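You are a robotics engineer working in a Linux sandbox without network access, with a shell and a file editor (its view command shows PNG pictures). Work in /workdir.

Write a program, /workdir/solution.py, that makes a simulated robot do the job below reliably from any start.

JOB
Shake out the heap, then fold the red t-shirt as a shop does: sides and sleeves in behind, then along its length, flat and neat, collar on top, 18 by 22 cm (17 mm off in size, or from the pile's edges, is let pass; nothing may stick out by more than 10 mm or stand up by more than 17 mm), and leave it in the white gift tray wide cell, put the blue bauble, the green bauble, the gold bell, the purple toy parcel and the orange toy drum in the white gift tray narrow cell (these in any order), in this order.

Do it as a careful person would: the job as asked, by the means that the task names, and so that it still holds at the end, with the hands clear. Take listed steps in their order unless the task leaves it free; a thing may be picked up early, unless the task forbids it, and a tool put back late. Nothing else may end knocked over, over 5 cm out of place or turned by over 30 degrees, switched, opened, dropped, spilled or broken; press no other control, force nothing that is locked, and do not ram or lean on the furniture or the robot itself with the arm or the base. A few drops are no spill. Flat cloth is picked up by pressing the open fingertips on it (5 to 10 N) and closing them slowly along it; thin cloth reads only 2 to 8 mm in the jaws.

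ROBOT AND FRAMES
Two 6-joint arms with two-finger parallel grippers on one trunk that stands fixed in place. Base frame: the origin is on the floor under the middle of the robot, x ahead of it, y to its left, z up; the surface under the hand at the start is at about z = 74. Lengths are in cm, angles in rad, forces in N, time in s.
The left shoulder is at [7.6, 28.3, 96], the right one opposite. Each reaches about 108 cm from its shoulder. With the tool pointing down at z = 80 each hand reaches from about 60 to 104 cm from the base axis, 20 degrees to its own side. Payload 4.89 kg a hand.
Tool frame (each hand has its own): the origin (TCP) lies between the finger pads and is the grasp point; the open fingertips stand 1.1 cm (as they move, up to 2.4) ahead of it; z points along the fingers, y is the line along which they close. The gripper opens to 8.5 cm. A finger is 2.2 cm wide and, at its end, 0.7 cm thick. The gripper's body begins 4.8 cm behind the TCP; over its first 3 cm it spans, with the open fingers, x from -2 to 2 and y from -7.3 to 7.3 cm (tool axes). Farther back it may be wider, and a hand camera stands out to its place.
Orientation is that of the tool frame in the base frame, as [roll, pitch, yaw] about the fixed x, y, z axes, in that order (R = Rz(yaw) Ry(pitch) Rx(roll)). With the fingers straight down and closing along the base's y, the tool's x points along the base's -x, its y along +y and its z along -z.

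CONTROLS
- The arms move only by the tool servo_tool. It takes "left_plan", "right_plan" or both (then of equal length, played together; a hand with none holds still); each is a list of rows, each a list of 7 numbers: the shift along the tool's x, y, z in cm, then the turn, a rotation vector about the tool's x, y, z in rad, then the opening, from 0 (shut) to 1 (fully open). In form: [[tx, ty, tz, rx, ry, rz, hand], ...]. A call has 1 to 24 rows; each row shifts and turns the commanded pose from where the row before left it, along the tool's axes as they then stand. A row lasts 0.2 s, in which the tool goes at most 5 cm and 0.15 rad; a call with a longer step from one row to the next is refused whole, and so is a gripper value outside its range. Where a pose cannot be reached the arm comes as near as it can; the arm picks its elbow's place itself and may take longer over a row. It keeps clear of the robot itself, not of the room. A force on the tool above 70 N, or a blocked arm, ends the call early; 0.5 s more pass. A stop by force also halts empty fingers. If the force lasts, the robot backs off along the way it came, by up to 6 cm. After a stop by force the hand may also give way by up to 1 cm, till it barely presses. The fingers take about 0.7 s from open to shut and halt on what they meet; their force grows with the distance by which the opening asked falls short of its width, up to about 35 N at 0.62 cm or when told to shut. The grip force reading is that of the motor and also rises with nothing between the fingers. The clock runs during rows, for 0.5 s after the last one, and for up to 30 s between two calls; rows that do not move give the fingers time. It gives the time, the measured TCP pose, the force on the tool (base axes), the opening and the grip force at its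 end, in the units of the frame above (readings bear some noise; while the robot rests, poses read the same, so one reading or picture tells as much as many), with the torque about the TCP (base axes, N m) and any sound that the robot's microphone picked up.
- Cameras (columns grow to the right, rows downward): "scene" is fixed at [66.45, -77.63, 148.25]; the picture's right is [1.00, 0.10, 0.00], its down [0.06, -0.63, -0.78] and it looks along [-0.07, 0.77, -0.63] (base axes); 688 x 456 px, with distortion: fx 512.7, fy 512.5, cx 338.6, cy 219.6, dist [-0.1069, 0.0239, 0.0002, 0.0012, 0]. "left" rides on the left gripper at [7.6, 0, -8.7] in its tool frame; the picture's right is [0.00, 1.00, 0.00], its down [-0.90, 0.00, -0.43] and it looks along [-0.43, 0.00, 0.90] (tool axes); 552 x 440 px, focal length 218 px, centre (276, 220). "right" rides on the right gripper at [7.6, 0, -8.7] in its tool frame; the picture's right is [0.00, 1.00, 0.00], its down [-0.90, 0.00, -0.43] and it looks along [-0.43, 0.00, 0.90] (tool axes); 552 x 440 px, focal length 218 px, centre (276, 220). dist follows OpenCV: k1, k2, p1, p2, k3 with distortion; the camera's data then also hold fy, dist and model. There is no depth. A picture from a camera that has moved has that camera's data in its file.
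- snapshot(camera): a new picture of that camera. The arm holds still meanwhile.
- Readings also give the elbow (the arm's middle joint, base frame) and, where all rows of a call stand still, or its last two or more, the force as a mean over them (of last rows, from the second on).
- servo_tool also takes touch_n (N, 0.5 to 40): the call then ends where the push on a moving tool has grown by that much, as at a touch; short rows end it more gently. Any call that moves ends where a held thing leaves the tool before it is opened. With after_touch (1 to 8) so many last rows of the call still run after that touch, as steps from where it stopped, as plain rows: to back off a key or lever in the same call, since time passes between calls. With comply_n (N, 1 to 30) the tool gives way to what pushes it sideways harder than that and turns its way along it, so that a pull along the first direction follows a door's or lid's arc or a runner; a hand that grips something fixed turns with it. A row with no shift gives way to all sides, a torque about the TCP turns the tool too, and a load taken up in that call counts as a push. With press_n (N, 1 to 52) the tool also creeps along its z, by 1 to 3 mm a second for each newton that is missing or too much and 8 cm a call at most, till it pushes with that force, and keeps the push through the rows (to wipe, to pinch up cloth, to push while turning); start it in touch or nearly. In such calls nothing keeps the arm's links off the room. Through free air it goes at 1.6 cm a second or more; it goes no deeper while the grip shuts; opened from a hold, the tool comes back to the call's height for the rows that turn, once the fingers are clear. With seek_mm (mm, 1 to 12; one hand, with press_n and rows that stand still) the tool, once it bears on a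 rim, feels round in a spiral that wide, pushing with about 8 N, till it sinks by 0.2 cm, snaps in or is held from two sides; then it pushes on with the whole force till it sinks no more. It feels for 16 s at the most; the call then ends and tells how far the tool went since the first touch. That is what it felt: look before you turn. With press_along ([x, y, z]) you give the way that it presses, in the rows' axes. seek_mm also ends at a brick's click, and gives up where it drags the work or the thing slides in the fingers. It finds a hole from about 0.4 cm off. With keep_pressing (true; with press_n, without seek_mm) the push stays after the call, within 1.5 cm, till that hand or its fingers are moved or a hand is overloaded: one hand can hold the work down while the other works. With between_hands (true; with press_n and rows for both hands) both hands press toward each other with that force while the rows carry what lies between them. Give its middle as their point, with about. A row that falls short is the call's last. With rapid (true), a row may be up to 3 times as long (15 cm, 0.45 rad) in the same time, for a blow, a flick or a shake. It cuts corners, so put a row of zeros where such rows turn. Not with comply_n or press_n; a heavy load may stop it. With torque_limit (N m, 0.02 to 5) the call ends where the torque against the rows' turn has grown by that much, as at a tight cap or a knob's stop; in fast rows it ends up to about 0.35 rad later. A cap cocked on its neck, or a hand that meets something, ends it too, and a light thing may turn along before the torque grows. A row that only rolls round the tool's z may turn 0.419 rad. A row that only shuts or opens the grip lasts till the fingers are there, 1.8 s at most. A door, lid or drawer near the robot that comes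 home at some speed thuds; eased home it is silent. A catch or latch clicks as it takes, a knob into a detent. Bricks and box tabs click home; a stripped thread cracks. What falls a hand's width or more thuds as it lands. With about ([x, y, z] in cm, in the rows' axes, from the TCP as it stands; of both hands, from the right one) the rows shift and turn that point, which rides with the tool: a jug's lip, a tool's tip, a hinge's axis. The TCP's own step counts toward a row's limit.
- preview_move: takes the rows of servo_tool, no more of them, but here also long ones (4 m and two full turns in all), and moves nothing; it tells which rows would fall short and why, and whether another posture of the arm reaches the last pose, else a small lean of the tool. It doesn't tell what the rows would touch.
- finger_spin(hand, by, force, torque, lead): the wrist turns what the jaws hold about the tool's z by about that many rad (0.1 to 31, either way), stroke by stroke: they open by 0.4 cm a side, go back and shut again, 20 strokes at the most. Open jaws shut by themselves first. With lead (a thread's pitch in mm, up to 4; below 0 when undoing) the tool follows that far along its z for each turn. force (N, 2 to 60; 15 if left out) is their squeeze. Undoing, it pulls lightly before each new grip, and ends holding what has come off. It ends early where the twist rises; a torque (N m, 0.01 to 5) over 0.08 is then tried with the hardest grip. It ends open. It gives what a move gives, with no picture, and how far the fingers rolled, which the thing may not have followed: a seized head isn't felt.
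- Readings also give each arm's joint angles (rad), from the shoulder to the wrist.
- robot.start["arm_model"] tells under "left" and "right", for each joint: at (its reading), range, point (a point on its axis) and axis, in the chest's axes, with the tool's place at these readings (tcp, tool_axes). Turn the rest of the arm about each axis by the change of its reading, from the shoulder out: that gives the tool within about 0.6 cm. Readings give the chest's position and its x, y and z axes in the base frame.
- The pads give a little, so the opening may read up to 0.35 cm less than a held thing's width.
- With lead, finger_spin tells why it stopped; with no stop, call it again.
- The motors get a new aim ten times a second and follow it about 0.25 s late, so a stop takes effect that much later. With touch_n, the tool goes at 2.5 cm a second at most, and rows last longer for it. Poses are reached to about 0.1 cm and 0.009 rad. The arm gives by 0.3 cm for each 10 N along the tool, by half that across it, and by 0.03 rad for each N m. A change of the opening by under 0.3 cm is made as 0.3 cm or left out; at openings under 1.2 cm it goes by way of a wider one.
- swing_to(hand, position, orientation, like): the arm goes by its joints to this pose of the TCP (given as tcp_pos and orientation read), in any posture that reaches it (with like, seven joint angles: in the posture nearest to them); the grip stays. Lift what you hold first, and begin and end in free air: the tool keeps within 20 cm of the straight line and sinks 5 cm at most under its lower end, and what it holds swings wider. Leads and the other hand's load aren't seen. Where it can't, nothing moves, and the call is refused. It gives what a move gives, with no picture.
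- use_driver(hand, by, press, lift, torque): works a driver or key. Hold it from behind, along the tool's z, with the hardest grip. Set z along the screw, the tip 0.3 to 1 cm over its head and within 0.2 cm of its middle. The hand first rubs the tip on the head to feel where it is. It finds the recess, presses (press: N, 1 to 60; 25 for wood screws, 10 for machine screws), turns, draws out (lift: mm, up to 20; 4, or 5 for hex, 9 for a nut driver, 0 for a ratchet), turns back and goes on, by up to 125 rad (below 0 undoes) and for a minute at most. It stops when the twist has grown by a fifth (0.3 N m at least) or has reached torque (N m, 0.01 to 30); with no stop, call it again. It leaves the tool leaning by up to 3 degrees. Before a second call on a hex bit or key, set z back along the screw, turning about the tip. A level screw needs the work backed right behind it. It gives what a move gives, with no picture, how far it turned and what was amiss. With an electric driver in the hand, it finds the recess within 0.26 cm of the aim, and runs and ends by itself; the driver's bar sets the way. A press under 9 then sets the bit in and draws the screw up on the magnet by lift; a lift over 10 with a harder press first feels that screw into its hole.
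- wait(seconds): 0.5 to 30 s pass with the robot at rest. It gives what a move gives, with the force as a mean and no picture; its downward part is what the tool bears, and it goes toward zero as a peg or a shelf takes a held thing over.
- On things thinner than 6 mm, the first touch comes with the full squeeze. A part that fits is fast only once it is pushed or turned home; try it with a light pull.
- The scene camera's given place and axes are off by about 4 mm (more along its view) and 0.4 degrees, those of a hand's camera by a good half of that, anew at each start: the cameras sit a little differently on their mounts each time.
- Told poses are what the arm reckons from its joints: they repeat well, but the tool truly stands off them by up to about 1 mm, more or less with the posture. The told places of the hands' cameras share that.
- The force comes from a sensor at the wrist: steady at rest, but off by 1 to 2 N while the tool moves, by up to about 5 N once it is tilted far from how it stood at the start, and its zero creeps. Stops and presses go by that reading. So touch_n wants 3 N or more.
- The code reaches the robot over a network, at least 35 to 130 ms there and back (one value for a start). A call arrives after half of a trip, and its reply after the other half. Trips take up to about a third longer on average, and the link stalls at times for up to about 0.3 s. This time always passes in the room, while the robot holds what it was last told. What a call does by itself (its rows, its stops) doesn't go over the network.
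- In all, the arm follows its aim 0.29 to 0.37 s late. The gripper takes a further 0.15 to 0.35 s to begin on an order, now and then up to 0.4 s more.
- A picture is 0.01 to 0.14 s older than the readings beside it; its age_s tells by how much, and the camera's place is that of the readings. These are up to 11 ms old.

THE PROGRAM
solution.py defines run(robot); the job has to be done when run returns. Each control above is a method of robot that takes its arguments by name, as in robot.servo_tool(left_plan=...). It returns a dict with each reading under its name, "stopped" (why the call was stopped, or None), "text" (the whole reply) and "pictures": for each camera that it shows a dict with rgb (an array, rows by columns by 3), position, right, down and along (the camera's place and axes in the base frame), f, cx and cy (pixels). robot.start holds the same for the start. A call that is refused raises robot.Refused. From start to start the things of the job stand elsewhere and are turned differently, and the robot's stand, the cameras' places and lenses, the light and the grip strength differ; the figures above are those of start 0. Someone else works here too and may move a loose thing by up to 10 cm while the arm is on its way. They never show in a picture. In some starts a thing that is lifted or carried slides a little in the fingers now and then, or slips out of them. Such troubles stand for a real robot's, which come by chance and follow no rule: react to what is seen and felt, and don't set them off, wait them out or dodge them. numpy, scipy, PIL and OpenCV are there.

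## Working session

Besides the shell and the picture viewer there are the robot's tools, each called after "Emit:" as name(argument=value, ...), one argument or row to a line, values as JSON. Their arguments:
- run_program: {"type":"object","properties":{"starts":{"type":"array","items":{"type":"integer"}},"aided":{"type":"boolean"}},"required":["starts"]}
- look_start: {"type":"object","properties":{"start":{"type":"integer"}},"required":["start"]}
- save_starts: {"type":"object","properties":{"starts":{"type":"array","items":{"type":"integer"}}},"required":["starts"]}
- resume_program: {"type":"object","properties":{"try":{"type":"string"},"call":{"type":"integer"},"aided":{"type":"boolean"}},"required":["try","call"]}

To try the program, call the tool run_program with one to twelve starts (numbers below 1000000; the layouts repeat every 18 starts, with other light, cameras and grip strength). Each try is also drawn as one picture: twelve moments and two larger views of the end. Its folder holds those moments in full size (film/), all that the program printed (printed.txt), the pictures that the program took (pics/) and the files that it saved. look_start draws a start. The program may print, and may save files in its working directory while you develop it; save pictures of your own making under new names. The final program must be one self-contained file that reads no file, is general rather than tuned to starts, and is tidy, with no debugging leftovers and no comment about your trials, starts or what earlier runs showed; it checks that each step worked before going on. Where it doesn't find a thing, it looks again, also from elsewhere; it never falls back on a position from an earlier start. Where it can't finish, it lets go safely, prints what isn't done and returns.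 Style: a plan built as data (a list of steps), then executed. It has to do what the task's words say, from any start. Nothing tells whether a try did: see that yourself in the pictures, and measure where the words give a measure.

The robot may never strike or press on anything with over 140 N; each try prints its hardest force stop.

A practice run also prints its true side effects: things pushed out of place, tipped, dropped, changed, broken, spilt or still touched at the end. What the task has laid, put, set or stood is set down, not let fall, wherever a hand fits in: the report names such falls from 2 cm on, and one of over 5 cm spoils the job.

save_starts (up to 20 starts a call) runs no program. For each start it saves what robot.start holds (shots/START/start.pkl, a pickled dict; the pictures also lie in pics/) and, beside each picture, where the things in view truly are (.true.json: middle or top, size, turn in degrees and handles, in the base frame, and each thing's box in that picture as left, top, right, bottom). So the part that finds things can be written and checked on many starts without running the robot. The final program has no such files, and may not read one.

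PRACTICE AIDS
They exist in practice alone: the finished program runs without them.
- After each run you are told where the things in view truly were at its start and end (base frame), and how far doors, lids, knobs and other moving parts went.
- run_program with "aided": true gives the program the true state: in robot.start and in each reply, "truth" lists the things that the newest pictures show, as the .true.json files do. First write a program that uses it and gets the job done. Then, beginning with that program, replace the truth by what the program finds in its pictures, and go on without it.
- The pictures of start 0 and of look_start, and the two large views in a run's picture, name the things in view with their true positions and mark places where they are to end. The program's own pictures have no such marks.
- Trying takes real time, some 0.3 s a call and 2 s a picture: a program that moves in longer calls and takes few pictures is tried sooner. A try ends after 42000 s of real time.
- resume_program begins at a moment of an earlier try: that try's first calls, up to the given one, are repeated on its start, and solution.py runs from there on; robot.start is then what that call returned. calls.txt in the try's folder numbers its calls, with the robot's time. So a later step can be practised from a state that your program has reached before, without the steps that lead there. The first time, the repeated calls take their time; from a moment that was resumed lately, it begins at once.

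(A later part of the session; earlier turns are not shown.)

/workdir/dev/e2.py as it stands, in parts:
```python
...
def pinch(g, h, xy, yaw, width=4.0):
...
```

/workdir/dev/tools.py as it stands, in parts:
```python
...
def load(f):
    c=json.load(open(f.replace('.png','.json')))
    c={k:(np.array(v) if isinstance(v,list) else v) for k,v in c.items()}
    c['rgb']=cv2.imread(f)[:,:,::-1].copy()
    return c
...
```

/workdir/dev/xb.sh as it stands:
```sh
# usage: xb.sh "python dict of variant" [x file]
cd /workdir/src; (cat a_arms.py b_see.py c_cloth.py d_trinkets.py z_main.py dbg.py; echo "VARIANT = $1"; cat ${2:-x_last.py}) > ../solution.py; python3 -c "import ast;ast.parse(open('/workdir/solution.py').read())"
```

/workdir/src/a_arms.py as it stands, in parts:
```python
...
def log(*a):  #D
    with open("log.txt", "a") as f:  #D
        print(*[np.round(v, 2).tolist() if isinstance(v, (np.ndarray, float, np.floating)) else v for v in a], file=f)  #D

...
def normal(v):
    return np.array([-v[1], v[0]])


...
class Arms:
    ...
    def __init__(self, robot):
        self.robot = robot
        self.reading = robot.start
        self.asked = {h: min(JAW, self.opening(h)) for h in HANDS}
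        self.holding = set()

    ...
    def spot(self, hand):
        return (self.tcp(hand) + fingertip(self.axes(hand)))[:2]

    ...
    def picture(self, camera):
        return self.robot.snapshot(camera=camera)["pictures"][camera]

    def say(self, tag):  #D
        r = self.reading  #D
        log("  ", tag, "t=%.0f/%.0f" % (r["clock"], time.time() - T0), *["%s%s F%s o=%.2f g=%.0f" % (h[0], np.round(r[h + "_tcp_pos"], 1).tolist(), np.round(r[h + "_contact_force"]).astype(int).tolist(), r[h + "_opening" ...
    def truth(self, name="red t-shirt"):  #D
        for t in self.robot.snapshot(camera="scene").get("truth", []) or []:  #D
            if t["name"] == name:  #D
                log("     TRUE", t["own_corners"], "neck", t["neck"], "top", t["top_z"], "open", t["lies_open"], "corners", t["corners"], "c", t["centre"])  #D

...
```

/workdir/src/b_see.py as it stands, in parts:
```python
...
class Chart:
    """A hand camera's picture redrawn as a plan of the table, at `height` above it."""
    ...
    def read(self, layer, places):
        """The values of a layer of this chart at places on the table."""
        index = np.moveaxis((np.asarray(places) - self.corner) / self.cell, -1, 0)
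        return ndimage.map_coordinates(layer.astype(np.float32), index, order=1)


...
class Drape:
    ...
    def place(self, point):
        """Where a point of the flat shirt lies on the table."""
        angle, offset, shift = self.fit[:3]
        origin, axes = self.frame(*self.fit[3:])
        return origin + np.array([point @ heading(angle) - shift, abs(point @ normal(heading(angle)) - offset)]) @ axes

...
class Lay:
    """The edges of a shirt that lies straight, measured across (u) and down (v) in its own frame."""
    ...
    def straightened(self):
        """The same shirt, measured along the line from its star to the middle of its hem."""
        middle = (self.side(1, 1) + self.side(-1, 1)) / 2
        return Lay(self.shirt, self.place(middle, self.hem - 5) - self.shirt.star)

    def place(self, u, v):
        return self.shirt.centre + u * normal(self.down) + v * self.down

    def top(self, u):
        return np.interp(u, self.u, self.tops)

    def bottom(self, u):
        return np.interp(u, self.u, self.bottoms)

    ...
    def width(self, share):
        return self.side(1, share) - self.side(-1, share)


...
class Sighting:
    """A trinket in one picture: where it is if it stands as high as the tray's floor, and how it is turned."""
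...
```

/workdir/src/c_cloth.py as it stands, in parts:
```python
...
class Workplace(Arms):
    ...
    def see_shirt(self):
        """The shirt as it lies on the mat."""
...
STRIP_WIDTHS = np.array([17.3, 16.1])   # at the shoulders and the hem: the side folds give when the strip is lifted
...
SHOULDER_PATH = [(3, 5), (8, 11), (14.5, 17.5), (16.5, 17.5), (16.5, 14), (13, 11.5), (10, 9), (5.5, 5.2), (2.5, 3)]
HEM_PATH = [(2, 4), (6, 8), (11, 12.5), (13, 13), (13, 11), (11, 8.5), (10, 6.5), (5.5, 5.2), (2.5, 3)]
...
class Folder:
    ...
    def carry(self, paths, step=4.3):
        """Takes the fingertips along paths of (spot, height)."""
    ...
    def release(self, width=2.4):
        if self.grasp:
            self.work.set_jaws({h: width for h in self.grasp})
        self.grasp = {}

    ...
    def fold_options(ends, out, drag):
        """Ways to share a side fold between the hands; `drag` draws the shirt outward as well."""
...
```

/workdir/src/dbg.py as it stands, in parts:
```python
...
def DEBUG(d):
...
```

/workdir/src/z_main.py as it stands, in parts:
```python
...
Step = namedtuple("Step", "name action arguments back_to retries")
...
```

Emit:
run_program(
  starts=[7],
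  aided=true,
)

```text
start 7: the program ran to its end; ended at 178 s after 153 calls; force stops 0; side effects: none; picture: runs/032_start7/film.png
truly, at the start (base frame, cm): white gift tray wide cell top [51.0, 23.6, 74.4], turned -90.0 degrees; red t-shirt middle [44.0, -20.9, 77.6], its own corners (two of the hem, then the upper outer ends) [[50.2, -20.4, 74.1], [44.9, -20.9, 74.1], [40.3, -11.2, 74.1], [48.4, -27.7, 74.1]], the middle of its top edge [37.4, -19.4, 75.0], 18% lying open; blue bauble middle [31.0, 9.7, 76.5], turned -93.0 degrees; white gift tray narrow cell top [51.0, 8.6, 74.4], turned -90.0 degrees; green bauble middle [30.7, 3.7, 76.5], turned -93.0 degrees; gold bell middle [31.4, 15.7, 75.9], turned -93.0 degrees; purple toy parcel middle [31.7, 21.7, 75.8], turned -87.0 degrees; orange toy drum middle [32.0, 27.7, 75.7], turned -93.0 degrees; white gift tray middle [51.0, 20.5, 76.0], turned -90.0 degrees; trimmings card middle [31.4, 15.7, 74.4], turned -93.0 degrees; shirt carton middle [80.4, -27.6, 76.5], turned -81.0 degrees; checked tea towel middle [84.7, 12.1, 76.9], its own corners [[76.0, 22.6, 76.1], [83.7, 21.5, 74.1], [90.7, 1.6, 74.2], [78.9, 17.1, 80.3]], 16% lying open
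truly, at the end (base frame, cm): white gift tray wide cell top [51.0, 23.6, 74.4], turned -90.0 degrees; red t-shirt middle [44.0, -20.9, 77.6], its own corners (two of the hem, then the upper outer ends) [[50.2, -20.4, 74.1], [44.9, -20.9, 74.1], [40.3, -11.2, 74.1], [48.4, -27.7, 74.1]], the middle of its top edge [37.4, -19.4, 75.0], 18% lying open; blue bauble middle [55.8, 8.1, 76.4], turned -94.0 degrees; white gift tray narrow cell top [51.0, 8.6, 74.4], turned -90.0 degrees; green bauble middle [45.9, 8.2, 76.4], turned -93.0 degrees; gold bell middle [50.8, 8.6, 75.9], turned -93.0 degrees; purple toy parcel middle [61.1, 7.9, 75.8], turned -90.0 degrees; orange toy drum middle [40.8, 8.2, 75.7], turned -94.0 degrees; white gift tray middle [51.0, 20.5, 76.0], turned -90.0 degrees; trimmings card middle [31.3, 15.7, 74.4], turned -94.0 degrees; checked tea towel middle [84.7, 12.1, 76.9], its own corners [[76.0, 22.6, 76.1], [83.7, 21.5, 74.1], [90.7, 1.6, 74.2], [78.9, 17.1, 80.3]], 16% lying open
The plan has run to its end.
```

```bash
cd /workdir; grep -n "look t\|TROUBLE\|pick\|crossed" runs/032_start7/log.txt | cut -c1-260 | head -40; ls runs/032_start7/pics | head -80; cat dev/tvis3.py
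```

```text
8:look t=19 (4, -10) tray [51.0, 20.15, 0.0] 0.7300000190734863 {'blue': [30.8, 9.5], 'gold': [31.9, 15.2], 'green': [30.4, 3.4]}
9:look t=21 (-6, 5) tray [51.0, 20.15, 0.0] 0.7300000190734863 {'blue': [30.8, 9.5], 'gold': [31.9, 15.2], 'green': [30.4, 3.4], 'orange': [32.0, 27.5], 'purple': [31.2, 21.8]}
10:     crossed [31.69, 21.87] [31.22, 21.87] rise 0.67 areas 9.63 10.86
11:pick purple toy parcel [31.69, 21.87] 0.4 yaw 2 closing 1.61 pitch 0 slot [61.1, 8.23]
15:look t=48 (4, -10) tray [50.9, 20.1, 0.0] 0.8100000023841858 {'blue': [30.8, 9.5], 'gold': [31.9, 15.3], 'green': [30.5, 3.4], 'purple': [61.3, 8.1]}
16:look t=53 (4, -10) tray [51.0, 20.1, 0.0] 0.8199999928474426 {'blue': [30.8, 9.5], 'gold': [31.9, 15.2], 'green': [30.4, 3.4], 'purple': [61.4, 8.0]}
17:look t=56 (-6, 5) tray [51.0, 20.1, 0.0] 0.8199999928474426 {'blue': [30.8, 9.5], 'gold': [31.9, 15.2], 'green': [30.4, 3.4], 'orange': [32.1, 27.4], 'purple': [61.4, 8.0]}
18:     crossed [31.99, 27.53] [32.07, 27.49] rise -0.1 areas 6.99 7.12
19:pick orange toy drum [31.99, 27.53] 0.4 yaw 7 closing 1.57 pitch 0 slot [40.9, 8.18]
23:look t=87 (4, -10) tray [50.9, 20.1, 0.0] 0.8100000023841858 {'blue': [30.8, 9.5], 'gold': [31.9, 15.2], 'green': [30.4, 3.4], 'orange': [40.8, 8.0], 'purple': [61.4, 8.0]}
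24:     crossed [31.35, 15.24] [31.76, 15.45] rise -0.74 areas 7.79 8.56
25:pick gold bell [31.35, 15.24] 0.4 yaw 35 closing 1.57 pitch 0 slot [50.8, 8.18]
29:look t=116 (4, -10) tray [51.0, 20.1, 0.0] 0.8199999928474426 {'blue': [30.8, 9.5], 'gold': [51.0, 8.2], 'green': [30.4, 3.4], 'orange': [40.9, 8.0], 'purple': [61.3, 8.1]}
30:     crossed [30.98, 9.72] [30.82, 9.63] rise 0.26 areas 10.09 10.67
31:pick blue bauble [30.98, 9.72] 0.4 yaw -39 closing 1.57 pitch 0 slot [55.9, 8.18]
36:look t=143 (4, -10) tray [50.9, 20.15, 0.0] 0.7599999904632568 {'blue': [55.8, 7.8], 'gold': [51.0, 8.1], 'green': [30.3, 3.4], 'orange': [40.8, 8.0], 'purple': [61.3, 8.0]}
37:     crossed [30.58, 3.76] [30.34, 3.6] rise 0.42 areas 9.48 10.12
38:pick green bauble [30.58, 3.76] 0.4 yaw -13 closing 1.57 pitch 0 slot [46.0, 8.23]
43:look t=169 (4, -10) tray [51.0, 20.15, 0.0] 0.7599999904632568 {'blue': [55.8, 7.8], 'gold': [51.0, 8.1], 'green': [45.9, 7.9], 'orange': [40.9, 8.0], 'purple': [61.3, 8.0]}
44:look t=175 (4, -10) tray [50.9, 20.1, -0.0] 0.8100000023841858 {'blue': [55.8, 7.9], 'gold': [51.0, 8.2], 'green': [45.9, 7.9], 'orange': [40.9, 8.0], 'purple': [61.3, 8.1]}
000_left.json
000_left.png
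000_right.json
000_right.png
000_scene.json
000_scene.png
002_right.json
002_right.png
004_left.json
004_left.png
007_right.json
007_right.png
008_scene.json
008_scene.png
025_right.json
025_right.png
029_right.json
029_right.png
032_right.json
032_right.png
035_right.json
035_right.png
039_right.json
039_right.png
055_right.json
055_right.png
059_right.json
059_right.png
062_right.json
062_right.png
066_right.json
066_right.png
069_right.json
069_right.png
072_right.json
072_right.png
076_right.json
076_right.png
092_right.json
092_right.png
095_right.json
095_right.png
098_right.json
098_right.png
102_right.json
102_right.png
117_right.json
117_right.png
121_right.json
121_right.png
124_right.json
124_right.png
128_right.json
128_right.png
143_right.json
143_right.png
147_right.json
147_right.png
150_right.json
150_right.png
153_right.json
153_right.png
168_right.json
168_right.png
171_right.json
171_right.png
175_right.json
175_right.png
178_right.json
178_right.png
# offline check of Sighting on all trinket-run pictures: tvis3.py name runglob
import sys,glob,re; sys.path.insert(0,'/workdir/dev')
from cols import *
import os; os.chdir('/tmp')
exec(open('/workdir/src/a_arms.py').read()+open('/workdir/src/b_see.py').read())
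n=[k for k in TRINKETS if sys.argv[1] in k][0]
def one(f):
    s=int(f.split('start')[1].split('/')[0]); c=load(f)
    if c['right'][0]>-0.9 or c['position'][2]>106: return None
    tr=truth(s); t=np.array(T[s%18]); p0=np.array(tr[n]['centre']); p1=np.array([t[0]+TRINKETS[n].slot*0.96,t[1]-11.9,p0[2]])
    G=Sighting.__new__(Sighting)
    try: G.__init__(c,n,c['position'][:2]+(0,7.6),(28,19)); spot=G.spot
    except Trouble: spot=None
    inv=[25<u[0]<527 and 25<u[1]<225 for u in (project(c,p0),project(c,p1))]
    return f,s,spot,p0,p1,inv,getattr(G,'all',[]),getattr(G,'rnd',[]),getattr(G,'area',0),c['position']
from multiprocessing import Pool
fs=sorted(sum([glob.glob('/workdir/runs/'+g+'/pics/*right.png') for g in sys.argv[2:]],[]))
R=[r for r in Pool().map(one,fs) if r]
ok=[];miss=0
fl=lambda L:[tuple(round(float(x),2) for x in d) for d in L]
last0={};first1={}
for f,s,spot,p0,p1,*_ in R:
    k=f.split('/')[3]
    if spot is not None and np.linalg.norm(spot-p0[:2])<1.5: last0[k]=f
    if spot is not None and np.linalg.norm(spot-p1[:2])<1.5: first1.setdefault(k,f)
for f,s,spot,p0,p1,inv,al,rnd,area,eye in R:
    k=f.split('/')[3]
    if spot is None:
        if (inv[0] and f<last0.get(k,'z')) or (inv[1] and f>first1.get(k,'z')): print('MISS',f[14:],fl(al),fl(rnd)[:6])
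    else:
        d0,d1=np.linalg.norm(spot-p0[:2]),np.linalg.norm(spot-p1[:2])
        if min(d0,d1)>1.5: print('FAR',f[14:],spot.round(1),p0,p1.round(1),fl(al))
        else: ok.append([*(spot-p0[:2] if d0<d1 else [np.nan]*2),area,max(a[4] for a in al),max([a[3] for a in rnd] or [0])])
ok=np.array(ok); np.set_printoptions(precision=2,suppress=True)
print(len(R),len(ok)); print(np.nanpercentile(ok,[0,5,50,95,100],axis=0))
```

```bash
cd /workdir; python3 dev/mont.py 2 1.3 runs/032_start7/pics/0{59,62,66,69}_right.png; cat dev/mont.py
```

```text
import sys,cv2,numpy as np,os
def mont(files,out='pics/m.png',cols=3,scale=1.0):
    ims=[]
    for f in files:
        im=cv2.imread(f) if isinstance(f,str) else f
        if scale!=1: im=cv2.resize(im,None,fx=scale,fy=scale,interpolation=cv2.INTER_AREA if scale<1 else cv2.INTER_CUBIC)
        if isinstance(f,str): im=cv2.putText(im.copy(),'/'.join(f.split('/')[-3:]).replace('/pics','').replace('.png',''),(4,14),0,0.45,(0,255,255),1)
        ims.append(im)
    H=max(i.shape[0] for i in ims);W=max(i.shape[1] for i in ims)
    cols=min(cols,len(ims)); rows=-(-len(ims)//cols)
    M=np.zeros((rows*H,cols*W,3),np.uint8)
    for k,i in enumerate(ims): M[k//cols*H:k//cols*H+i.shape[0],k%cols*W:k%cols*W+i.shape[1]]=i
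    cv2.imwrite(out,M)
if __name__=='__main__':
    mont(sys.argv[3:],cols=int(sys.argv[1]),scale=float(sys.argv[2]))
```

View /workdir/pics/m.png

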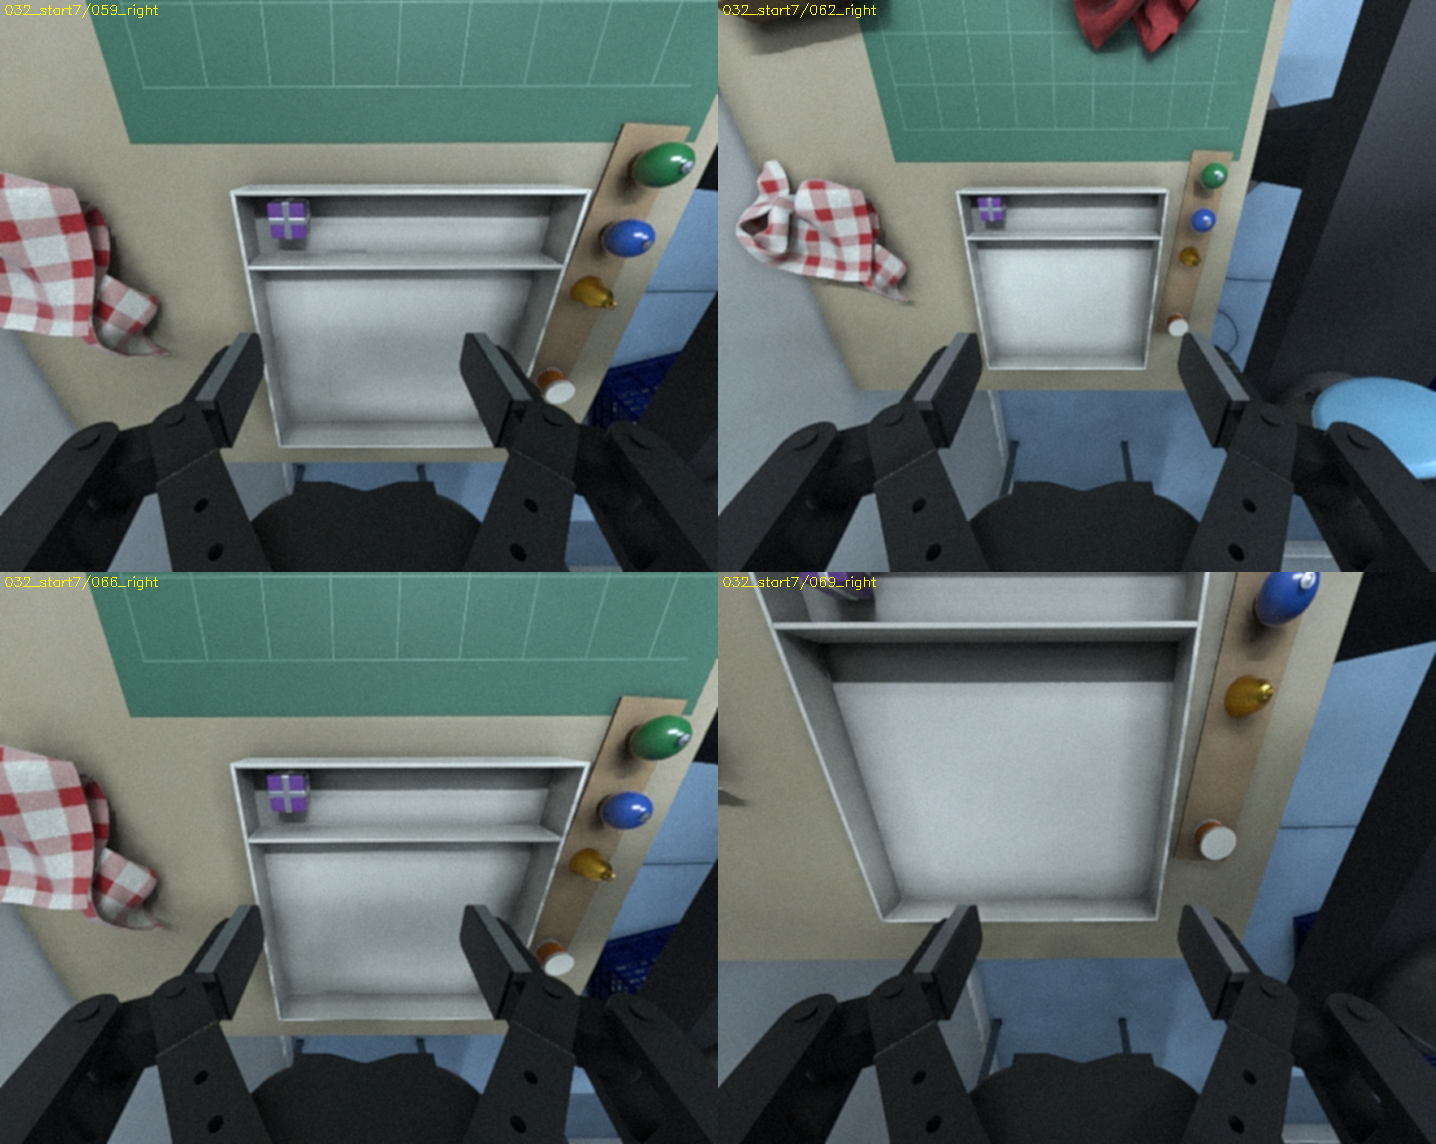

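```bash
cd /workdir; cat dev/cols.py | head -40; cat > dev/drum.py <<'EOF'
import sys,glob; sys.path.insert(0,'/workdir/dev')
from cols import *
import os; os.chdir('/tmp')
exec(open('/workdir/src/a_arms.py').read()+open('/workdir/src/b_see.py').read())
for f in sys.argv[1:]:
    c=load('/workdir/'+f)
    for near,half in (((32,27.5),(9,9)),(c['position'][:2]+(0,7.6),(28,19))):
        G=Sighting.__new__(Sighting)
        try: G.__init__(c,"orange toy drum",np.array(near),half); s=G.spot
        except Trouble: s=None
        print(f[-14:],half,s,[tuple(map(float,a)) for a in getattr(G,'all',[])],[tuple(map(float,a)) for a in getattr(G,'rnd',[])][:6])
    ch=Chart(c,(32,27.5),(9,9),3.0,0.1); print('   head',ch.rgb[90,90],'table',ch.rgb[55,90],'card',ch.rgb[90,60], 'p99.8',np.percentile(ch.rgb.min(-1)*ch.seen,99.8))
EOF
python3 dev/drum.py runs/032_start7/pics/0{69,72,76}_right.png
```

```text
import sys,glob,json; sys.path.insert(0,'/workdir/dev')
from tools import *
from T import T
names=['green bauble','blue bauble','gold bell','purple toy parcel','orange toy drum']
def truth(s):
    d={}
    for f in glob.glob(f'/workdir/shots/{s%18}/pics/*.true.json'):
        for t in json.load(open(f))['things']: d[t['name']]=t
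    return d
def pictures():
    for f in sorted(glob.glob('/workdir/shots/*/pics/000_[lr]*.png')): yield int(f.split('/')[-3]),f
    for d in sorted(glob.glob('/workdir/runs/018_start*')):
        s=int(d.split('start')[-1]); fs=sorted(glob.glob(d+'/pics/*left.png'))
        yield s,fs[1]
        if s in (0,1,3,12,13,14): yield s,fs[-1]
if __name__=='__main__':
    S={}
    for s,f in pictures():
        c=load(f); tr=truth(s); hsv=cv2.cvtColor(cv2.GaussianBlur(c['rgb'].astype(np.float32)/255,(0,0),0.7),cv2.COLOR_RGB2HSV)
        P={n:np.array(tr[n]['centre']) for n in names if n in tr}
        if 'gold bell' in P and 'blue bauble' in P: P['card']=(P['gold bell']+P['blue bauble'])/2*(1,1,0)+(1.9,0,74.4)
        tx,ty=T[s%18]; P['mat']=np.array([tx-22,ty-22,74]); P['table']=np.array([tx-25,ty+20,74]); P['tray']=np.array([tx+12,ty-12,74.4])
        for n,p in P.items():
            p=p.copy(); v=c['position']-p; hv=v[:2]/np.linalg.norm(v[:2])
            if 'drum' in n:
                if np.linalg.norm(v[:2])/v[2]<0.3: continue
                p[:2]+=1.5*hv
            if 'parcel' in n: p+=(0.9,0.9,1.4)
            if 'bauble' in n: p[2]-=0.7
            u=project(c,p)
            if not(5<u[0]<547 and 5<u[1]<240): continue
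            x,y=u.astype(int); S.setdefault(n,[]).append(np.median(hsv[y-1:y+2,x-1:x+2].reshape(-1,3),0))
    np.set_printoptions(precision=2,suppress=True,linewidth=200)
    for n,v in S.items():
        v=np.array(v); print(n,len(v),'H',np.percentile(v[:,0],[0,8,50,92,100]).round(),'S',np.percentile(v[:,1],[0,8,50,92,100]),'V',np.percentile(v[:,2],[0,50,100]))
/069_right.png (9, 9) [32.07136812 27.45444288] [(32.1, 27.4, 6.4, 0.09, 0.8899999856948853), (32.1, 27.5, 7.1, 0.01, 0.8899999856948853), (32.1, 27.5, 7.7, 0.09, 0.8799999952316284)] [(32.1, 27.4, 0.92, 0.96), (32.1, 27.5, 0.85, 0.98), (40.4, 21.1, 0.85, 0.19), (32.1, 27.5, 0.78, 0.95), (40.2, 23.7, 0.78, 0.13)]
/069_right.png (28, 19) [32.08578125 27.435625  ] [(32.1, 27.4, 6.4, 0.09, 0.8899999856948853)] [(46.7, 10.3, 0.85, 0.23), (28.4, 12.7, 0.78, 0.43), (32.1, 27.4, 0.78, 0.96)]
   head [147.78539 159.3678  160.38843] table [95.656845 99.16089  89.889694] card [93.99479 84.68379 70.72777] p99.8 151.77254
/072_right.png (9, 9) [32.07398031 27.4742616 ] [(32.1, 27.5, 6.5, 0.07, 0.8399999737739563), (32.1, 27.5, 7.1, 0.02, 0.8399999737739563), (32.1, 27.5, 7.5, 0.07, 0.8299999833106995)] [(32.1, 27.5, 0.92, 0.95), (32.1, 27.5, 0.85, 0.96), (40.2, 20.6, 0.85, 0.23), (32.1, 27.5, 0.78, 0.96), (40.1, 23.5, 0.78, 0.13)]
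/072_right.png (28, 19) None [] [(28.9, 16.8, 0.78, 0.78), (32.2, 27.3, 0.78, 0.82)]
   head [147.68672 158.87129 160.28096] table [95.93239  97.809105 89.29377 ] card [101.77365  91.90321  75.68264] p99.8 154.62761
/076_right.png (9, 9) [31.96827195 27.52832861] [(32.0, 27.5, 6.5, 0.07, 1.1100000143051147), (32.0, 27.5, 7.1, 0.01, 1.100000023841858), (32.0, 27.5, 7.6, 0.08, 1.0700000524520874)] [(32.0, 27.5, 0.92, 0.99), (40.4, 23.2, 0.92, 0.12), (32.0, 27.5, 0.85, 0.99), (39.9, 23.9, 0.85, 0.17), (32.0, 27.5, 0.78, 0.97)]
/076_right.png (28, 19) [31.985  27.5175] [(32.0, 27.5, 6.8, 0.03, 1.090000033378601), (32.0, 27.5, 7.4, 0.05, 1.0800000429153442)] [(32.0, 27.5, 0.85, 0.95), (27.1, 14.7, 0.78, 0.5), (32.0, 27.5, 0.78, 0.98)]
   head [191.89073 203.7231  204.7419 ] table [128.02518  130.08716  116.559654] card [116.75207  104.85385   87.789856] p99.8 200.38278
```

```bash
cd /workdir; cat dev/sleeves.py; python3 dev/sleeves.py '027_*'; cut -c1-330 runs/027_start0/log.txt | head -60
```

```text
import sys,glob,re,numpy as np
for d in sorted(glob.glob('/workdir/runs/'+sys.argv[1]),key=lambda d:(d.split('/')[-1][:3],int(d.split('start')[1]))):
    T=[l for l in open(d+'/log.txt') if 'TRUE' in l or l.startswith(('lay','fold','pile'))]
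    out=[]
    for a,b in zip(T,T[1:]):
        if 'TRUE' in a and 'TRUE' not in b:
            c=np.array(eval(a.split('TRUE')[1].split('neck')[0])); n=np.array(eval(a.split('neck')[1].split('top')[0])); top=a.split('top')[1].split()[0]
            s=np.sign(n[0]-c[:2,0].mean()) if not b.startswith('pile') else np.sign(n[0]-c[2:,0].mean())
            out.append('%s sl %+.1f %+.1f v %.1f %.1f top %s'%(b[:4],s*(c[2,1]-n[1]),s*(c[3,1]-n[1]),s*(n[0]-c[2,0]),s*(n[0]-c[3,0]),top))
    print(d.split('/')[-1].replace('start',''),' | '.join(out[-4:]))
027_0 lay  sl -15.2 +16.4 v 10.4 8.9 top 76.7 | fold sl -19.6 -2.6 v 11.4 9.7 top 76.9 | fold sl +2.6 -2.0 v 6.1 9.7 top 77.5 | pile sl +2.5 -2.7 v 4.4 5.3 top 79.2
027_2 lay  sl -14.2 +18.5 v 8.5 10.6 top 77.2 | fold sl -17.2 +0.8 v 9.4 7.1 top 77.0 | fold sl +1.8 -3.6 v 5.4 7.4 top 77.3 | pile sl +1.7 -1.3 v 4.6 4.7 top 79.3
027_4 lay  sl -20.0 +19.8 v 11.9 12.6 top 77.8 | fold sl +7.1 +24.3 v 8.0 9.6 top 76.5 | fold sl +7.6 -2.2 v 8.3 5.6 top 78.0 | pile sl +6.5 -1.8 v 6.7 4.3 top 79.3
027_6 lay  sl -16.9 +19.2 v 10.8 11.7 top 77.0 | fold sl -22.1 -0.7 v 10.9 7.7 top 76.5 | fold sl +1.5 -0.8 v 6.3 7.6 top 77.0 | pile sl +1.4 +1.8 v 5.8 8.7 top 78.9
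027_7 lay  sl -18.0 +17.0 v 10.5 11.1 top 76.9 | fold sl -24.1 +3.9 v 9.2 10.6 top 76.8 | fold sl +0.2 +2.2 v 5.4 10.6 top 77.5 | pile sl +0.5 -2.7 v 3.0 7.1 top 79.8
027_8 lay  sl -14.4 +15.1 v 11.3 10.7 top 77.7 | fold sl -16.7 -0.8 v 11.1 6.3 top 76.8 | fold sl +2.3 -3.6 v 6.4 6.6 top 77.1 | pile sl +2.9 -3.4 v 5.3 6.0 top 78.4
027_9 lay  sl -21.0 +16.9 v 11.5 13.8 top 77.4 | fold sl -24.4 -0.4 v 9.4 12.0 top 76.2 | fold sl +2.3 -0.8 v 5.6 12.0 top 77.2 | pile sl +2.3 -2.4 v 5.4 6.7 top 78.7
027_12 lay  sl -23.9 +14.5 v 9.6 10.8 top 76.9 | fold sl -25.2 -6.3 v 7.8 9.3 top 76.4 | fold sl +2.6 -8.4 v 6.0 9.9 top 76.9 | pile sl +3.0 -4.3 v 5.3 6.7 top 78.6
027_13 lay  sl -15.9 +17.2 v 10.2 10.1 top 78.7 | fold sl -24.8 -5.1 v 8.4 7.1 top 77.5 | fold sl +3.1 -6.2 v 6.2 8.0 top 78.5 | pile sl +3.2 -7.0 v 5.8 6.5 top 79.4
027_14 lay  sl -19.1 +16.3 v 11.5 9.5 top 77.2 | fold sl -22.7 +0.1 v 9.9 8.2 top 76.5 | fold sl +3.2 -0.3 v 6.4 8.1 top 77.2 | pile sl +2.5 -0.8 v 4.9 6.8 top 78.6
027_16 lay  sl -18.1 +16.4 v 10.3 10.8 top 76.9 | fold sl -24.7 -6.2 v 8.4 7.4 top 76.3 | fold sl +0.9 -6.7 v 6.2 7.7 top 76.4 | pile sl +2.8 -4.4 v 4.1 4.5 top 78.8
027_17 lay  sl -16.4 +18.3 v 9.9 9.9 top 76.8 | fold sl -23.9 -3.3 v 8.9 7.3 top 76.4 | fold sl +5.6 -3.2 v 5.7 6.6 top 76.8 | pile sl +4.9 +1.6 v 5.5 5.6 top 79.1
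mat 31.6 76.0 -55.6 1.8 True
     TRUE [[43.8, -19.6, 74.1], [49.0, -19.1, 74.1], [53.7, -28.8, 74.1], [45.5, -12.3, 74.1]] neck [56.6, -20.7, 75.0] top 86.2 open 0.18 corners [[47.4, -29.7, 74.8], [59.2, -24.9, 77.1], [52.9, -10.1, 74.2], [41.7, -13.5, 75.1]] c [50.0, -19.2, 77.6]
   pinch t=14/95 l[61.4, 20.1, 104.0] F[0, 0, -1] o=8.51 g=0 r[54.3, -28.1, 76.6] F[0, 1, 6] o=0.35 g=34
     TRUE [[54.3, -8.1, 85.4], [54.2, -0.1, 100.6], [49.7, -6.7, 131.7], [44.3, -2.6, 87.9]] neck [50.6, -10.0, 111.1] top 133.4 open 0.1 corners [[49.6, -11.1, 107.7], [55.7, -9.2, 88.0], [46.3, 4.3, 95.0], [42.5, 2.8, 89.9]] c [48.1, -3.7, 107.4]
end [43.2, -11.0] [-0.3, 0.95]
   pinch t=40/522 l[42.9, -12.3, 76.9] F[0, -1, 5] o=0.32 g=9 r[49.6, -52.4, 85.3] F[0, 0, 0] o=0.35 g=35
     pulls [0.45, 0.95, 1.2, 1.0, 2.2]
   taut t=48/646 l[43.7, -4.2, 120.1] F[1, -2, 0] o=0.29 g=9 r[43.6, -49.8, 120.4] F[0, 2, -1] o=0.35 g=35
   laid t=53/717 l[70.6, -3.2, 78.0] F[0, -2, 0] o=0.29 g=9 r[70.5, -48.8, 78.1] F[0, 2, 0] o=0.35 g=34
     TRUE [[44.8, -8.0, 74.2], [43.8, -38.9, 74.2], [69.7, -48.1, 74.8], [66.6, -3.4, 74.7]] neck [60.5, -25.2, 74.7] top 76.5 open 0.67 corners [[43.8, -38.9, 74.2], [71.0, -48.9, 75.9], [71.5, -1.9, 75.1], [44.8, -8.0, 74.2]] c [62.6, -24.1, 74.6]
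drape t=58 apart 45.48 trail -1 match 0.96 [-0.02, 13.31, 1.53, -0.01, -0.5] flat False print 0.0 ['hem', 'sleeves']
round hem 
   pinch t=68/807 l[46.7, -9.3, 76.7] F[1, 0, 5] o=0.24 g=34 r[45.6, -37.4, 76.6] F[0, 0, 6] o=0.24 g=35
     pulls [0.45, 0.95, 1.35]
   taut t=75/893 l[57.7, -12.0, 120.0] F[0, -1, 0] o=0.24 g=35 r[57.7, -41.9, 120.2] F[0, 1, 0] o=0.24 g=35
   laid t=80/951 l[33.9, -9.2, 78.0] F[1, -2, 0] o=0.24 g=35 r[34.1, -39.0, 78.0] F[1, 1, -1] o=0.24 g=35
     TRUE [[31.9, -7.7, 74.2], [31.4, -39.4, 74.2], [62.8, -40.8, 74.1], [64.3, -9.2, 74.1]] neck [73.2, -25.6, 74.2] top 76.7 open 0.94 corners [[31.4, -39.4, 74.2], [67.7, -43.2, 75.3], [68.0, -6.0, 74.9], [31.9, -7.7, 74.2]] c [53.5, -24.5, 74.4]
drape t=85 apart 29.72 trail 1.0 match 0.94 [3.12, -43.78, 1.2, 0.01, -2.3] flat True print 67.32 ['hem', 'sleeves']
lay len 42.94 collar err 0.12 widths 31.9 32.0 down [-1.0, 0.01] neck off -0.02 star v 11.04
   pinch t=98/1076 l[33.4, -16.1, 76.7] F[0, 0, 5] o=0.29 g=35 r[70.1, -16.0, 76.6] F[-1, 0, 6] o=0.40 g=12
     TRUE [[31.4, -17.2, 74.2], [31.4, -33.4, 74.7], [62.2, -39.4, 74.1], [63.9, -22.4, 74.1]] neck [73.6, -19.8, 74.2] top 76.9 open 0.72 corners [[31.4, -33.4, 74.7], [66.1, -39.3, 75.6], [72.3, -10.2, 74.5], [31.2, -10.6, 74.3]] c [53.8, -21.8, 74.7]
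fold t=109 left edge range 1.1 0.37 widths 27.85 30.2 24.1 23.7 23.3 neck to edge 8.29 len 43.26 0.14 star v 10.85
   pinch t=121/1293 l[33.2, -26.5, 76.9] F[0, 1, 7] o=0.40 g=12 r[70.7, -27.3, 76.6] F[-1, 0, 6] o=0.35 g=11
     TRUE [[32.0, -16.9, 74.2], [31.8, -21.8, 74.2], [67.2, -18.5, 75.2], [63.6, -23.1, 74.1]] neck [73.3, -21.1, 74.2] top 77.5 open 0.47 corners [[31.8, -27.4, 74.9], [74.8, -25.7, 75.0], [73.2, -11.6, 74.1], [32.1, -10.6, 74.3]] c [54.5, -19.3, 75.0]
fold t=133 right edge range 1.3 1.31 widths 16.9 16.1 15.7 16.1 16.5 neck to edge 8.03 len 43.11 0.23 star v 10.28
tray [55.8, 20.3, -0.0] 0.8100000023841858 0.8799999952316284
   pinch t=146/1520 l[54.2, -15.3, 77.0] F[2, -2, 10] o=0.67 g=29 r[54.0, -22.5, 77.0] F[2, 1, 8] o=0.67 g=29
tray again [55.9, 20.7, -0.0] 0.5199999809265137 0.800000011920929
   laid t=158/1767 l[47.2, 27.1, 78.7] F[1, -2, 1] o=0.67 g=29 r[47.2, 19.7, 78.8] F[1, 1, 1] o=0.64 g=28
tray [55.8, 20.3, -0.0] 0.800000011920929 0.8799999952316284
     TRUE [[63.8, 24.9, 74.9], [62.1, 19.0, 75.2], [57.5, 25.2, 77.7], [56.6, 20.0, 76.1]] neck [61.9, 22.7, 74.6] top 79.2 open 0.23 corners [[63.1, 14.3, 76.7], [63.0, 30.6, 75.4], [43.8, 31.2, 75.4], [43.5, 16.1, 75.5]] c [53.0, 23.0, 76.1]
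pile t=182 len 21.9 width 17.26 widths 16.0 16.4 16.9 17.1 16.9 star u 0.4 axis [1.0, -0.09]
look t=197 (4, -10) tray [55.9, 20.55, -0.0] 0.7699999809265137 {'blue': [36.9, 11.5], 'gold': [37.3, 17.0], 'green': [37.2, 5.4]}
look t=200 (-6, 5) tray [55.9, 20.55, -0.0] 0.7699999809265137 {'blue': [36.9, 11.5], 'gold': [37.3, 17.0], 'green': [37.2, 5.4], 'orange': [35.9, 29.3], 'purple': [35.8, 23.6]}
     crossed [36.43, 23.61] [35.68, 23.66] rise 1.04 areas 8.59 9.06
pick purple toy parcel [36.43, 23.61] 0.4 yaw 9 closing 1.72 pitch 0 slot [66.0, 8.63]
   gripped t=209/1994 l[58.0, 62.1, 112.1] F[0, -1, 0] o=8.51 g=0 r[36.5, 23.6, 77.0] F[0, 0, 0] o=2.96 g=4
   carried t=213/1999 l[58.0, 62.1, 112.1] F[1, -1, 0] o=8.51 g=0 r[66.0, 8.6, 81.4] F[0, 1, 0] o=2.96 g=4
   set t=216/2006 l[58.0, 62.1, 112.1] F[0, 0, 0] o=8.51 g=0 r[66.0, 8.6, 76.9] F[0, 1, 0] o=2.96 g=5
look t=224 (4, -10) tray [56.0, 20.5, -0.0] 0.7799999713897705 {'blue': [36.9, 11.5], 'gold': [37.3, 17.1], 'green': [37.2, 5.4], 'purple': [66.4, 8.8]}
look t=228 (4, -10) tray [55.9, 20.5, 0.0] 0.8100000023841858 {'blue': [36.9, 11.5], 'gold': [37.3, 17.1], 'green': [37.2, 5.5], 'purple': [66.4, 8.8]}
look t=231 (-6, 5) tray [55.9, 20.5, 0.0] 0.8100000023841858 {'blue': [36.9, 11.5], 'gold': [37.3, 17.1], 'green': [37.2, 5.5], 'orange': [36.0, 29.4], 'purple': [66.4, 8.8]}
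     crossed [35.85, 29.32] [35.98, 29.36] rise -0.2 areas 7.11 6.83
pick orange toy drum [35.85, 29.32] 0.4 yaw 0 closing 1.57 pitch 0 slot [45.8, 8.57]
   gripped t=240/2027 l[58.0, 62.1, 112.1] F[0, -1, 0] o=8.51 g=0 r[35.8, 29.3, 76.9] F[0, 0, 1] o=3.01 g=20
   carried t=244/2030 l[58.0, 62.1, 112.1] F[0, -1, 0] o=8.51 g=0 r[45.7, 8.5, 81.4] F[-1, 0, -1] o=3.01 g=20
   set t=247/2034 l[58.0, 62.1, 112.1] F[0, -1, -1] o=8.51 g=0 r[45.8, 8.6, 76.9] F[0, 0, 1] o=3.01 g=19
look t=254 (4, -10) tray [56.0, 20.45, -0.0] 0.7699999809265137 {'blue': [36.9, 11.5], 'gold': [37.3, 17.0], 'green': [37.2, 5.5], 'orange': [46.0, 8.7], 'purple': [66.3, 8.8]}
     crossed [36.71, 17.0] [37.13, 17.22] rise -0.78 areas 8.02 8.69
pick gold bell [36.71, 17.0] 0.4 yaw 4 closing 1.57 pitch 0 slot [55.9, 8.52]
   gripped t=265/2049 l[58.0, 62.1, 112.1] F[0, -1, 0] o=8.51 g=0 r[36.7, 17.0, 76.9] F[0, 0, 0] o=3.01 g=20
   carried t=268/2052 l[58.0, 62.1, 112.1] F[0, -1, -1] o=8.51 g=0 r[55.9, 8.5, 81.4] F[-1, 0, 0] o=3.01 g=20
   set t=271/2055 l[58.0, 62.1, 112.1] F[0, 0, -1] o=8.51 g=0 r[55.9, 8.5, 76.9] F[0, 1, 2] o=3.01 g=20
look t=279 (4, -10) tray [55.9, 20.45, -0.0] 0.7799999713897705 {'blue': [36.9, 11.5], 'gold': [56.3, 8.6], 'green': [37.2, 5.4], 'orange': [46.0, 8.7], 'purple': [66.4, 8.8]}
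     crossed [37.06, 11.52] [36.92, 11.49] rise 0.21 areas 10.18 10.96
pick blue bauble [37.06, 11.52] 0.4 yaw -34 closing 1.57 pitch 0 slot [61.0, 8.52]
   gripped t=289/2070 l[58.0, 62.1, 112.1] F[0, -1, 0] o=8.51 g=0 r[37.0, 11.5, 77.0] F[0, 0, 1] o=3.44 g=2
   gripped t=291/2071 l[58.0, 62.1, 112.1] F[0, -1, -1] o=8.51 g=0 r[37.0, 11.5, 77.0] F[0, 0, 1] o=3.44 g=20
   carried t=294/2074 l[58.0, 62.1, 112.1] F[1, -1, -1] o=8.51 g=0 r[61.0, 8.6, 81.5] F[0, 0, 0] o=3.44 g=19
   set t=297/2077 l[58.0, 62.1, 112.1] F[0, -1, -1] o=8.51 g=0 r[61.0, 8.6, 76.7] F[0, 0, 1] o=3.44 g=20
```

```bash
cd /workdir; sed -n 40,64p runs/027_start14/calls.txt | cut -c1-140; cut -c1-250 runs/027_start14/log.txt | sed -n 14,30p
cat > src/x_side.py <<'EOF'
X = dict(shoulder=SHOULDER_PATH, hem=HEM_PATH, stages=(), pauses=(), step=3.5, stretch=0.0, names=("right",), inset=2.0, width=3.0, widths=STRIP_WIDTHS, shots=False)
X.update(VARIANT)
DEV_CLOCK, DEV_PASS = (330, 800), True
def side_fold(work, self, name):
    first = name == "left"
    lay = self.lay
    side = np.sign(normal(lay.down)[1]) * (1 if first else -1)
    W = np.array(X["widths"])
    if first:
        shoulder, hem = np.array([lay.neck, (lay.side(1, 1) + lay.side(-1, 1)) / 2]) + side * W / 2
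    else:
        shoulder, hem = np.array([lay.side(-side, 0), lay.side(-side, 1)]) + side * W
    ends = [(lay.place(shoulder, lay.top(shoulder) + X["inset"]), X["shoulder"], lay.down),
            (lay.place(hem, lay.bottom(hem) - 2.2), X["hem"], -lay.down)]
    drag = max(5.0, min(-16.0, work.mat.left - 8) - ends[0][0][1]) if first else 0.0
    grips = self.pinch(self.fold_options(ends, side * normal(lay.down), drag), width=X["width"])
    paths = {h: [(spot + work.spot(h) - grip.spot - grip.inward * X["stretch"] / 2 * min(1, k / 2), height) for k, (spot, height) in enumerate(grip.path)] for h, grip in grips.items()}
    cuts = sorted({0, *X["stages"], *X["pauses"], len(paths["left"])})
    for a, b in zip(cuts, cuts[1:]):
        self.carry({h: p[a:b] for h, p in paths.items()}, step=X["step"])
        if b in X["stages"]:
            work.say("stage %d" % b); work.truth()
            if X["shots"]:
                work.picture("left"); work.picture("right")
    self.release()
    self.lay = lay = Lay(work.see_shirt(), lay.down)
    edge, widths = lay.edge(side, 0.09, 0.96), [lay.width(share) for share in (0.1, 0.3, 0.5, 0.7, 0.9)]
    crooked = np.ptp(edge - np.polyval(np.polyfit(range(len(edge)), edge, 1), range(len(edge))))
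    log("fold t=%.0f" % work.reading["clock"], name, "edge range", np.ptp(edge), crooked, "widths", *widths, "neck to edge", side * (lay.side(side, 0.3) - lay.neck), "len", lay.length, lay.collar_error, "star v", lay.star - lay.collar)
    DEBUG(lay)
def sides(work, self):
    shirt = work.see_shirt()
    self.lay = Lay(shirt, np.array([-np.sign(shirt.star[0] - shirt.centre[0]), 0.0]))
    if X["names"][0] == "left":
        self.lay = self.lay.straightened()
    log("X", VARIANT)
    for name in X["names"]:
        side_fold(work, self, name)
def DEVPLAN(plan, work, folder, packer):
    return [plan[0], Step("last", sides, (work, folder), "last", 0)]
EOF
bash dev/xb.sh "dict(stages=(2,3,4,5,6,7,8,9,10),shots=True)" x_side.py
```

```text
40 88.1 s servo_tool
41 89.0 s servo_tool
42 94.0 s servo_tool
43 95.2 s servo_tool
44 99.6 s servo_tool
45 99.7 s snapshot
46 99.8 s snapshot
47 100.9 s preview_move
48 105.3 s servo_tool
49 108.3 s servo_tool
50 109.8 s servo_tool
51 115.4 s servo_tool
52 116.9 s servo_tool
53 120.2 s servo_tool
54 120.3 s snapshot
55 120.4 s snapshot
56 120.6 s preview_move
57 124.5 s servo_tool
58 127.5 s servo_tool
59 133.2 s servo_tool
60 138.8 s servo_tool
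61 140.9 s servo_tool
62 145.4 s servo_tool
63 145.5 s snapshot
64 145.6 s snapshot
   pinch t=81/909 l[45.1, -18.5, 76.8] F[1, -1, 5] o=0.45 g=12 r[45.0, -46.2, 76.6] F[-1, 0, 6] o=0.38 g=4
     pulls [-0.2, 0.35, 1.45, 1.85]
   taut t=89/1023 l[62.0, -17.2, 120.1] F[1, -2, 0] o=0.38 g=11 r[62.6, -47.3, 120.2] F[0, 2, 0] o=0.28 g=34
   laid t=94/1104 l[37.3, -14.1, 78.0] F[1, -1, 0] o=0.35 g=10 r[37.6, -44.2, 78.0] F[0, 2, 0] o=0.28 g=34
     TRUE [[34.6, -14.4, 74.2], [35.7, -44.5, 74.2], [64.7, -49.9, 74.2], [66.7, -14.5, 74.1]] neck [76.2, -30.8, 74.2] top 77.2 open 0.91 corners [[35.5, -45.5, 74.2], [71.1, -48.1, 75.0], [70.3, -11.4, 75.0], [34.6, -14.4, 74.2]] c [56.6, -30.2, 74
drape t=100 apart 29.93 trail 1.0 match 0.95 [3.12, -42.07, 2.12, 0.02, -1.06] flat True print 65.36 ['hem', 'sleeves']
lay len 42.02 collar err 0.13 widths 31.95 32.1 down [-1.0, -0.0] neck off 0.05 star v 11.01
   pinch t=110/1168 l[37.4, -22.5, 76.8] F[0, 0, 6] o=0.38 g=34 r[72.8, -21.8, 76.6] F[-1, 0, 6] o=0.32 g=34
     TRUE [[34.1, -22.3, 74.1], [35.3, -37.8, 74.2], [66.4, -47.4, 74.9], [68.1, -24.6, 74.1]] neck [76.3, -24.7, 74.2] top 76.5 open 0.72 corners [[34.9, -38.7, 74.5], [66.5, -47.9, 74.3], [74.8, -15.3, 74.3], [34.7, -15.8, 74.9]] c [56.9, -27.1, 74
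fold t=120 left edge range 1.1 0.83 widths 27.7 31.0 24.1 23.9 23.9 neck to edge 8.21 len 42.9 0.3 star v 10.63
   pinch t=133/1481 l[36.7, -32.2, 77.0] F[-2, 1, 7] o=0.35 g=5 r[73.7, -32.6, 76.6] F[-1, 0, 6] o=0.45 g=8
     TRUE [[34.3, -22.8, 74.2], [34.9, -26.9, 74.7], [69.7, -21.5, 76.0], [68.0, -25.0, 74.1]] neck [76.1, -24.7, 74.2] top 77.2 open 0.47 corners [[34.9, -33.4, 74.4], [75.8, -33.4, 75.4], [74.8, -16.1, 74.2], [34.5, -16.5, 74.9]] c [57.1, -24.5, 74
fold t=145 right edge range 0.9 1.03 widths 17.3 16.2 15.9 16.2 16.5 neck to edge 7.83 len 43.4 0.34 star v 10.61
tray [61.0, 15.85, -0.0] 0.5600000023841858 0.8700000047683716
   pinch t=162/1765 l[56.4, -21.1, 77.1] F[0, -2, 10] o=0.66 g=26 r[56.4, -28.5, 77.0] F[-1, 1, 10] o=0.77 g=17
tray again [61.2, 15.49, -0.01] 0.46000000834465027 1.0
   laid t=173/1996 l[52.6, 22.7, 78.7] F[0, 0, 2] o=0.66 g=26 r[52.4, 15.0, 78.6] F[0, 1, 2] o=0.77 g=17
```

Emit:
resume_program(
  try="027_start14",
  call=53,
  aided=true,
)

```text
start 14: the program ran to its end; ended at 164 s after 51 calls; force stops 0; side effects: none; picture: runs/033_start14/film.png
truly, at the start (base frame, cm): white gift tray wide cell top [61.0, 18.6, 74.4], turned -90.0 degrees; red t-shirt middle [55.0, -24.2, 77.6], its own corners (two of the hem, then the upper outer ends) [[48.8, -24.6, 74.1], [54.0, -24.1, 74.1], [58.7, -33.8, 74.1], [50.5, -17.3, 74.1]], the middle of its top edge [61.6, -25.7, 75.0], 18% lying open; blue bauble middle [40.3, 13.4, 76.5], turned -95.0 degrees; white gift tray narrow cell top [61.0, 3.6, 74.4], turned -90.0 degrees; green bauble middle [39.8, 7.5, 76.5], turned -95.0 degrees; gold bell middle [40.8, 19.4, 75.9], turned -95.0 degrees; purple toy parcel middle [41.3, 25.4, 75.8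], turned -89.0 degrees; orange toy drum middle [41.9, 31.4, 75.7], turned -95.0 degrees; trimmings card middle [40.8, 19.4, 74.4], turned -95.0 degrees; white gift tray middle [61.0, 15.5, 76.0], turned -90.0 degrees
truly, at the end (base frame, cm): red t-shirt middle [57.6, -24.1, 75.2], its own corners (two of the hem, then the upper outer ends) [[35.1, -23.1, 74.2], [36.0, -26.4, 74.2], [69.8, -20.7, 75.5], [67.8, -26.2, 74.1]], the middle of its top edge [76.0, -25.0, 74.3], 45% lying open; blue bauble middle [40.3, 13.4, 76.5], turned -95.0 degrees; white gift tray narrow cell top [61.0, 3.6, 74.4], turned -90.0 degrees; green bauble middle [39.8, 7.5, 76.5], turned -95.0 degrees; gold bell middle [40.8, 19.4, 75.9], turned -95.0 degrees; purple toy parcel middle [41.3, 25.4, 75.8], turned -89.0 degrees; orange toy drum middle [41.9, 31.4, 75.7], turned -95.0 degrees; white gift tray middle [61.0, 15.5, 76.0], turned -90.0 degrees; shirt carton middle [88.2, -37.7, 76.5], turned -96.0 degrees; trimmings card middle [40.8, 19.4, 74.4], turned -95.0 degrees; checked tea towel middle [94.7, 7.1, 76.9], its own corners [[86.0, 17.5, 76.1], [93.7, 16.5, 74.1], [100.7, -3.5, 74.2], [88.9, 12.1, 80.3]], 16% lying open
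The plan has run to its end.
```

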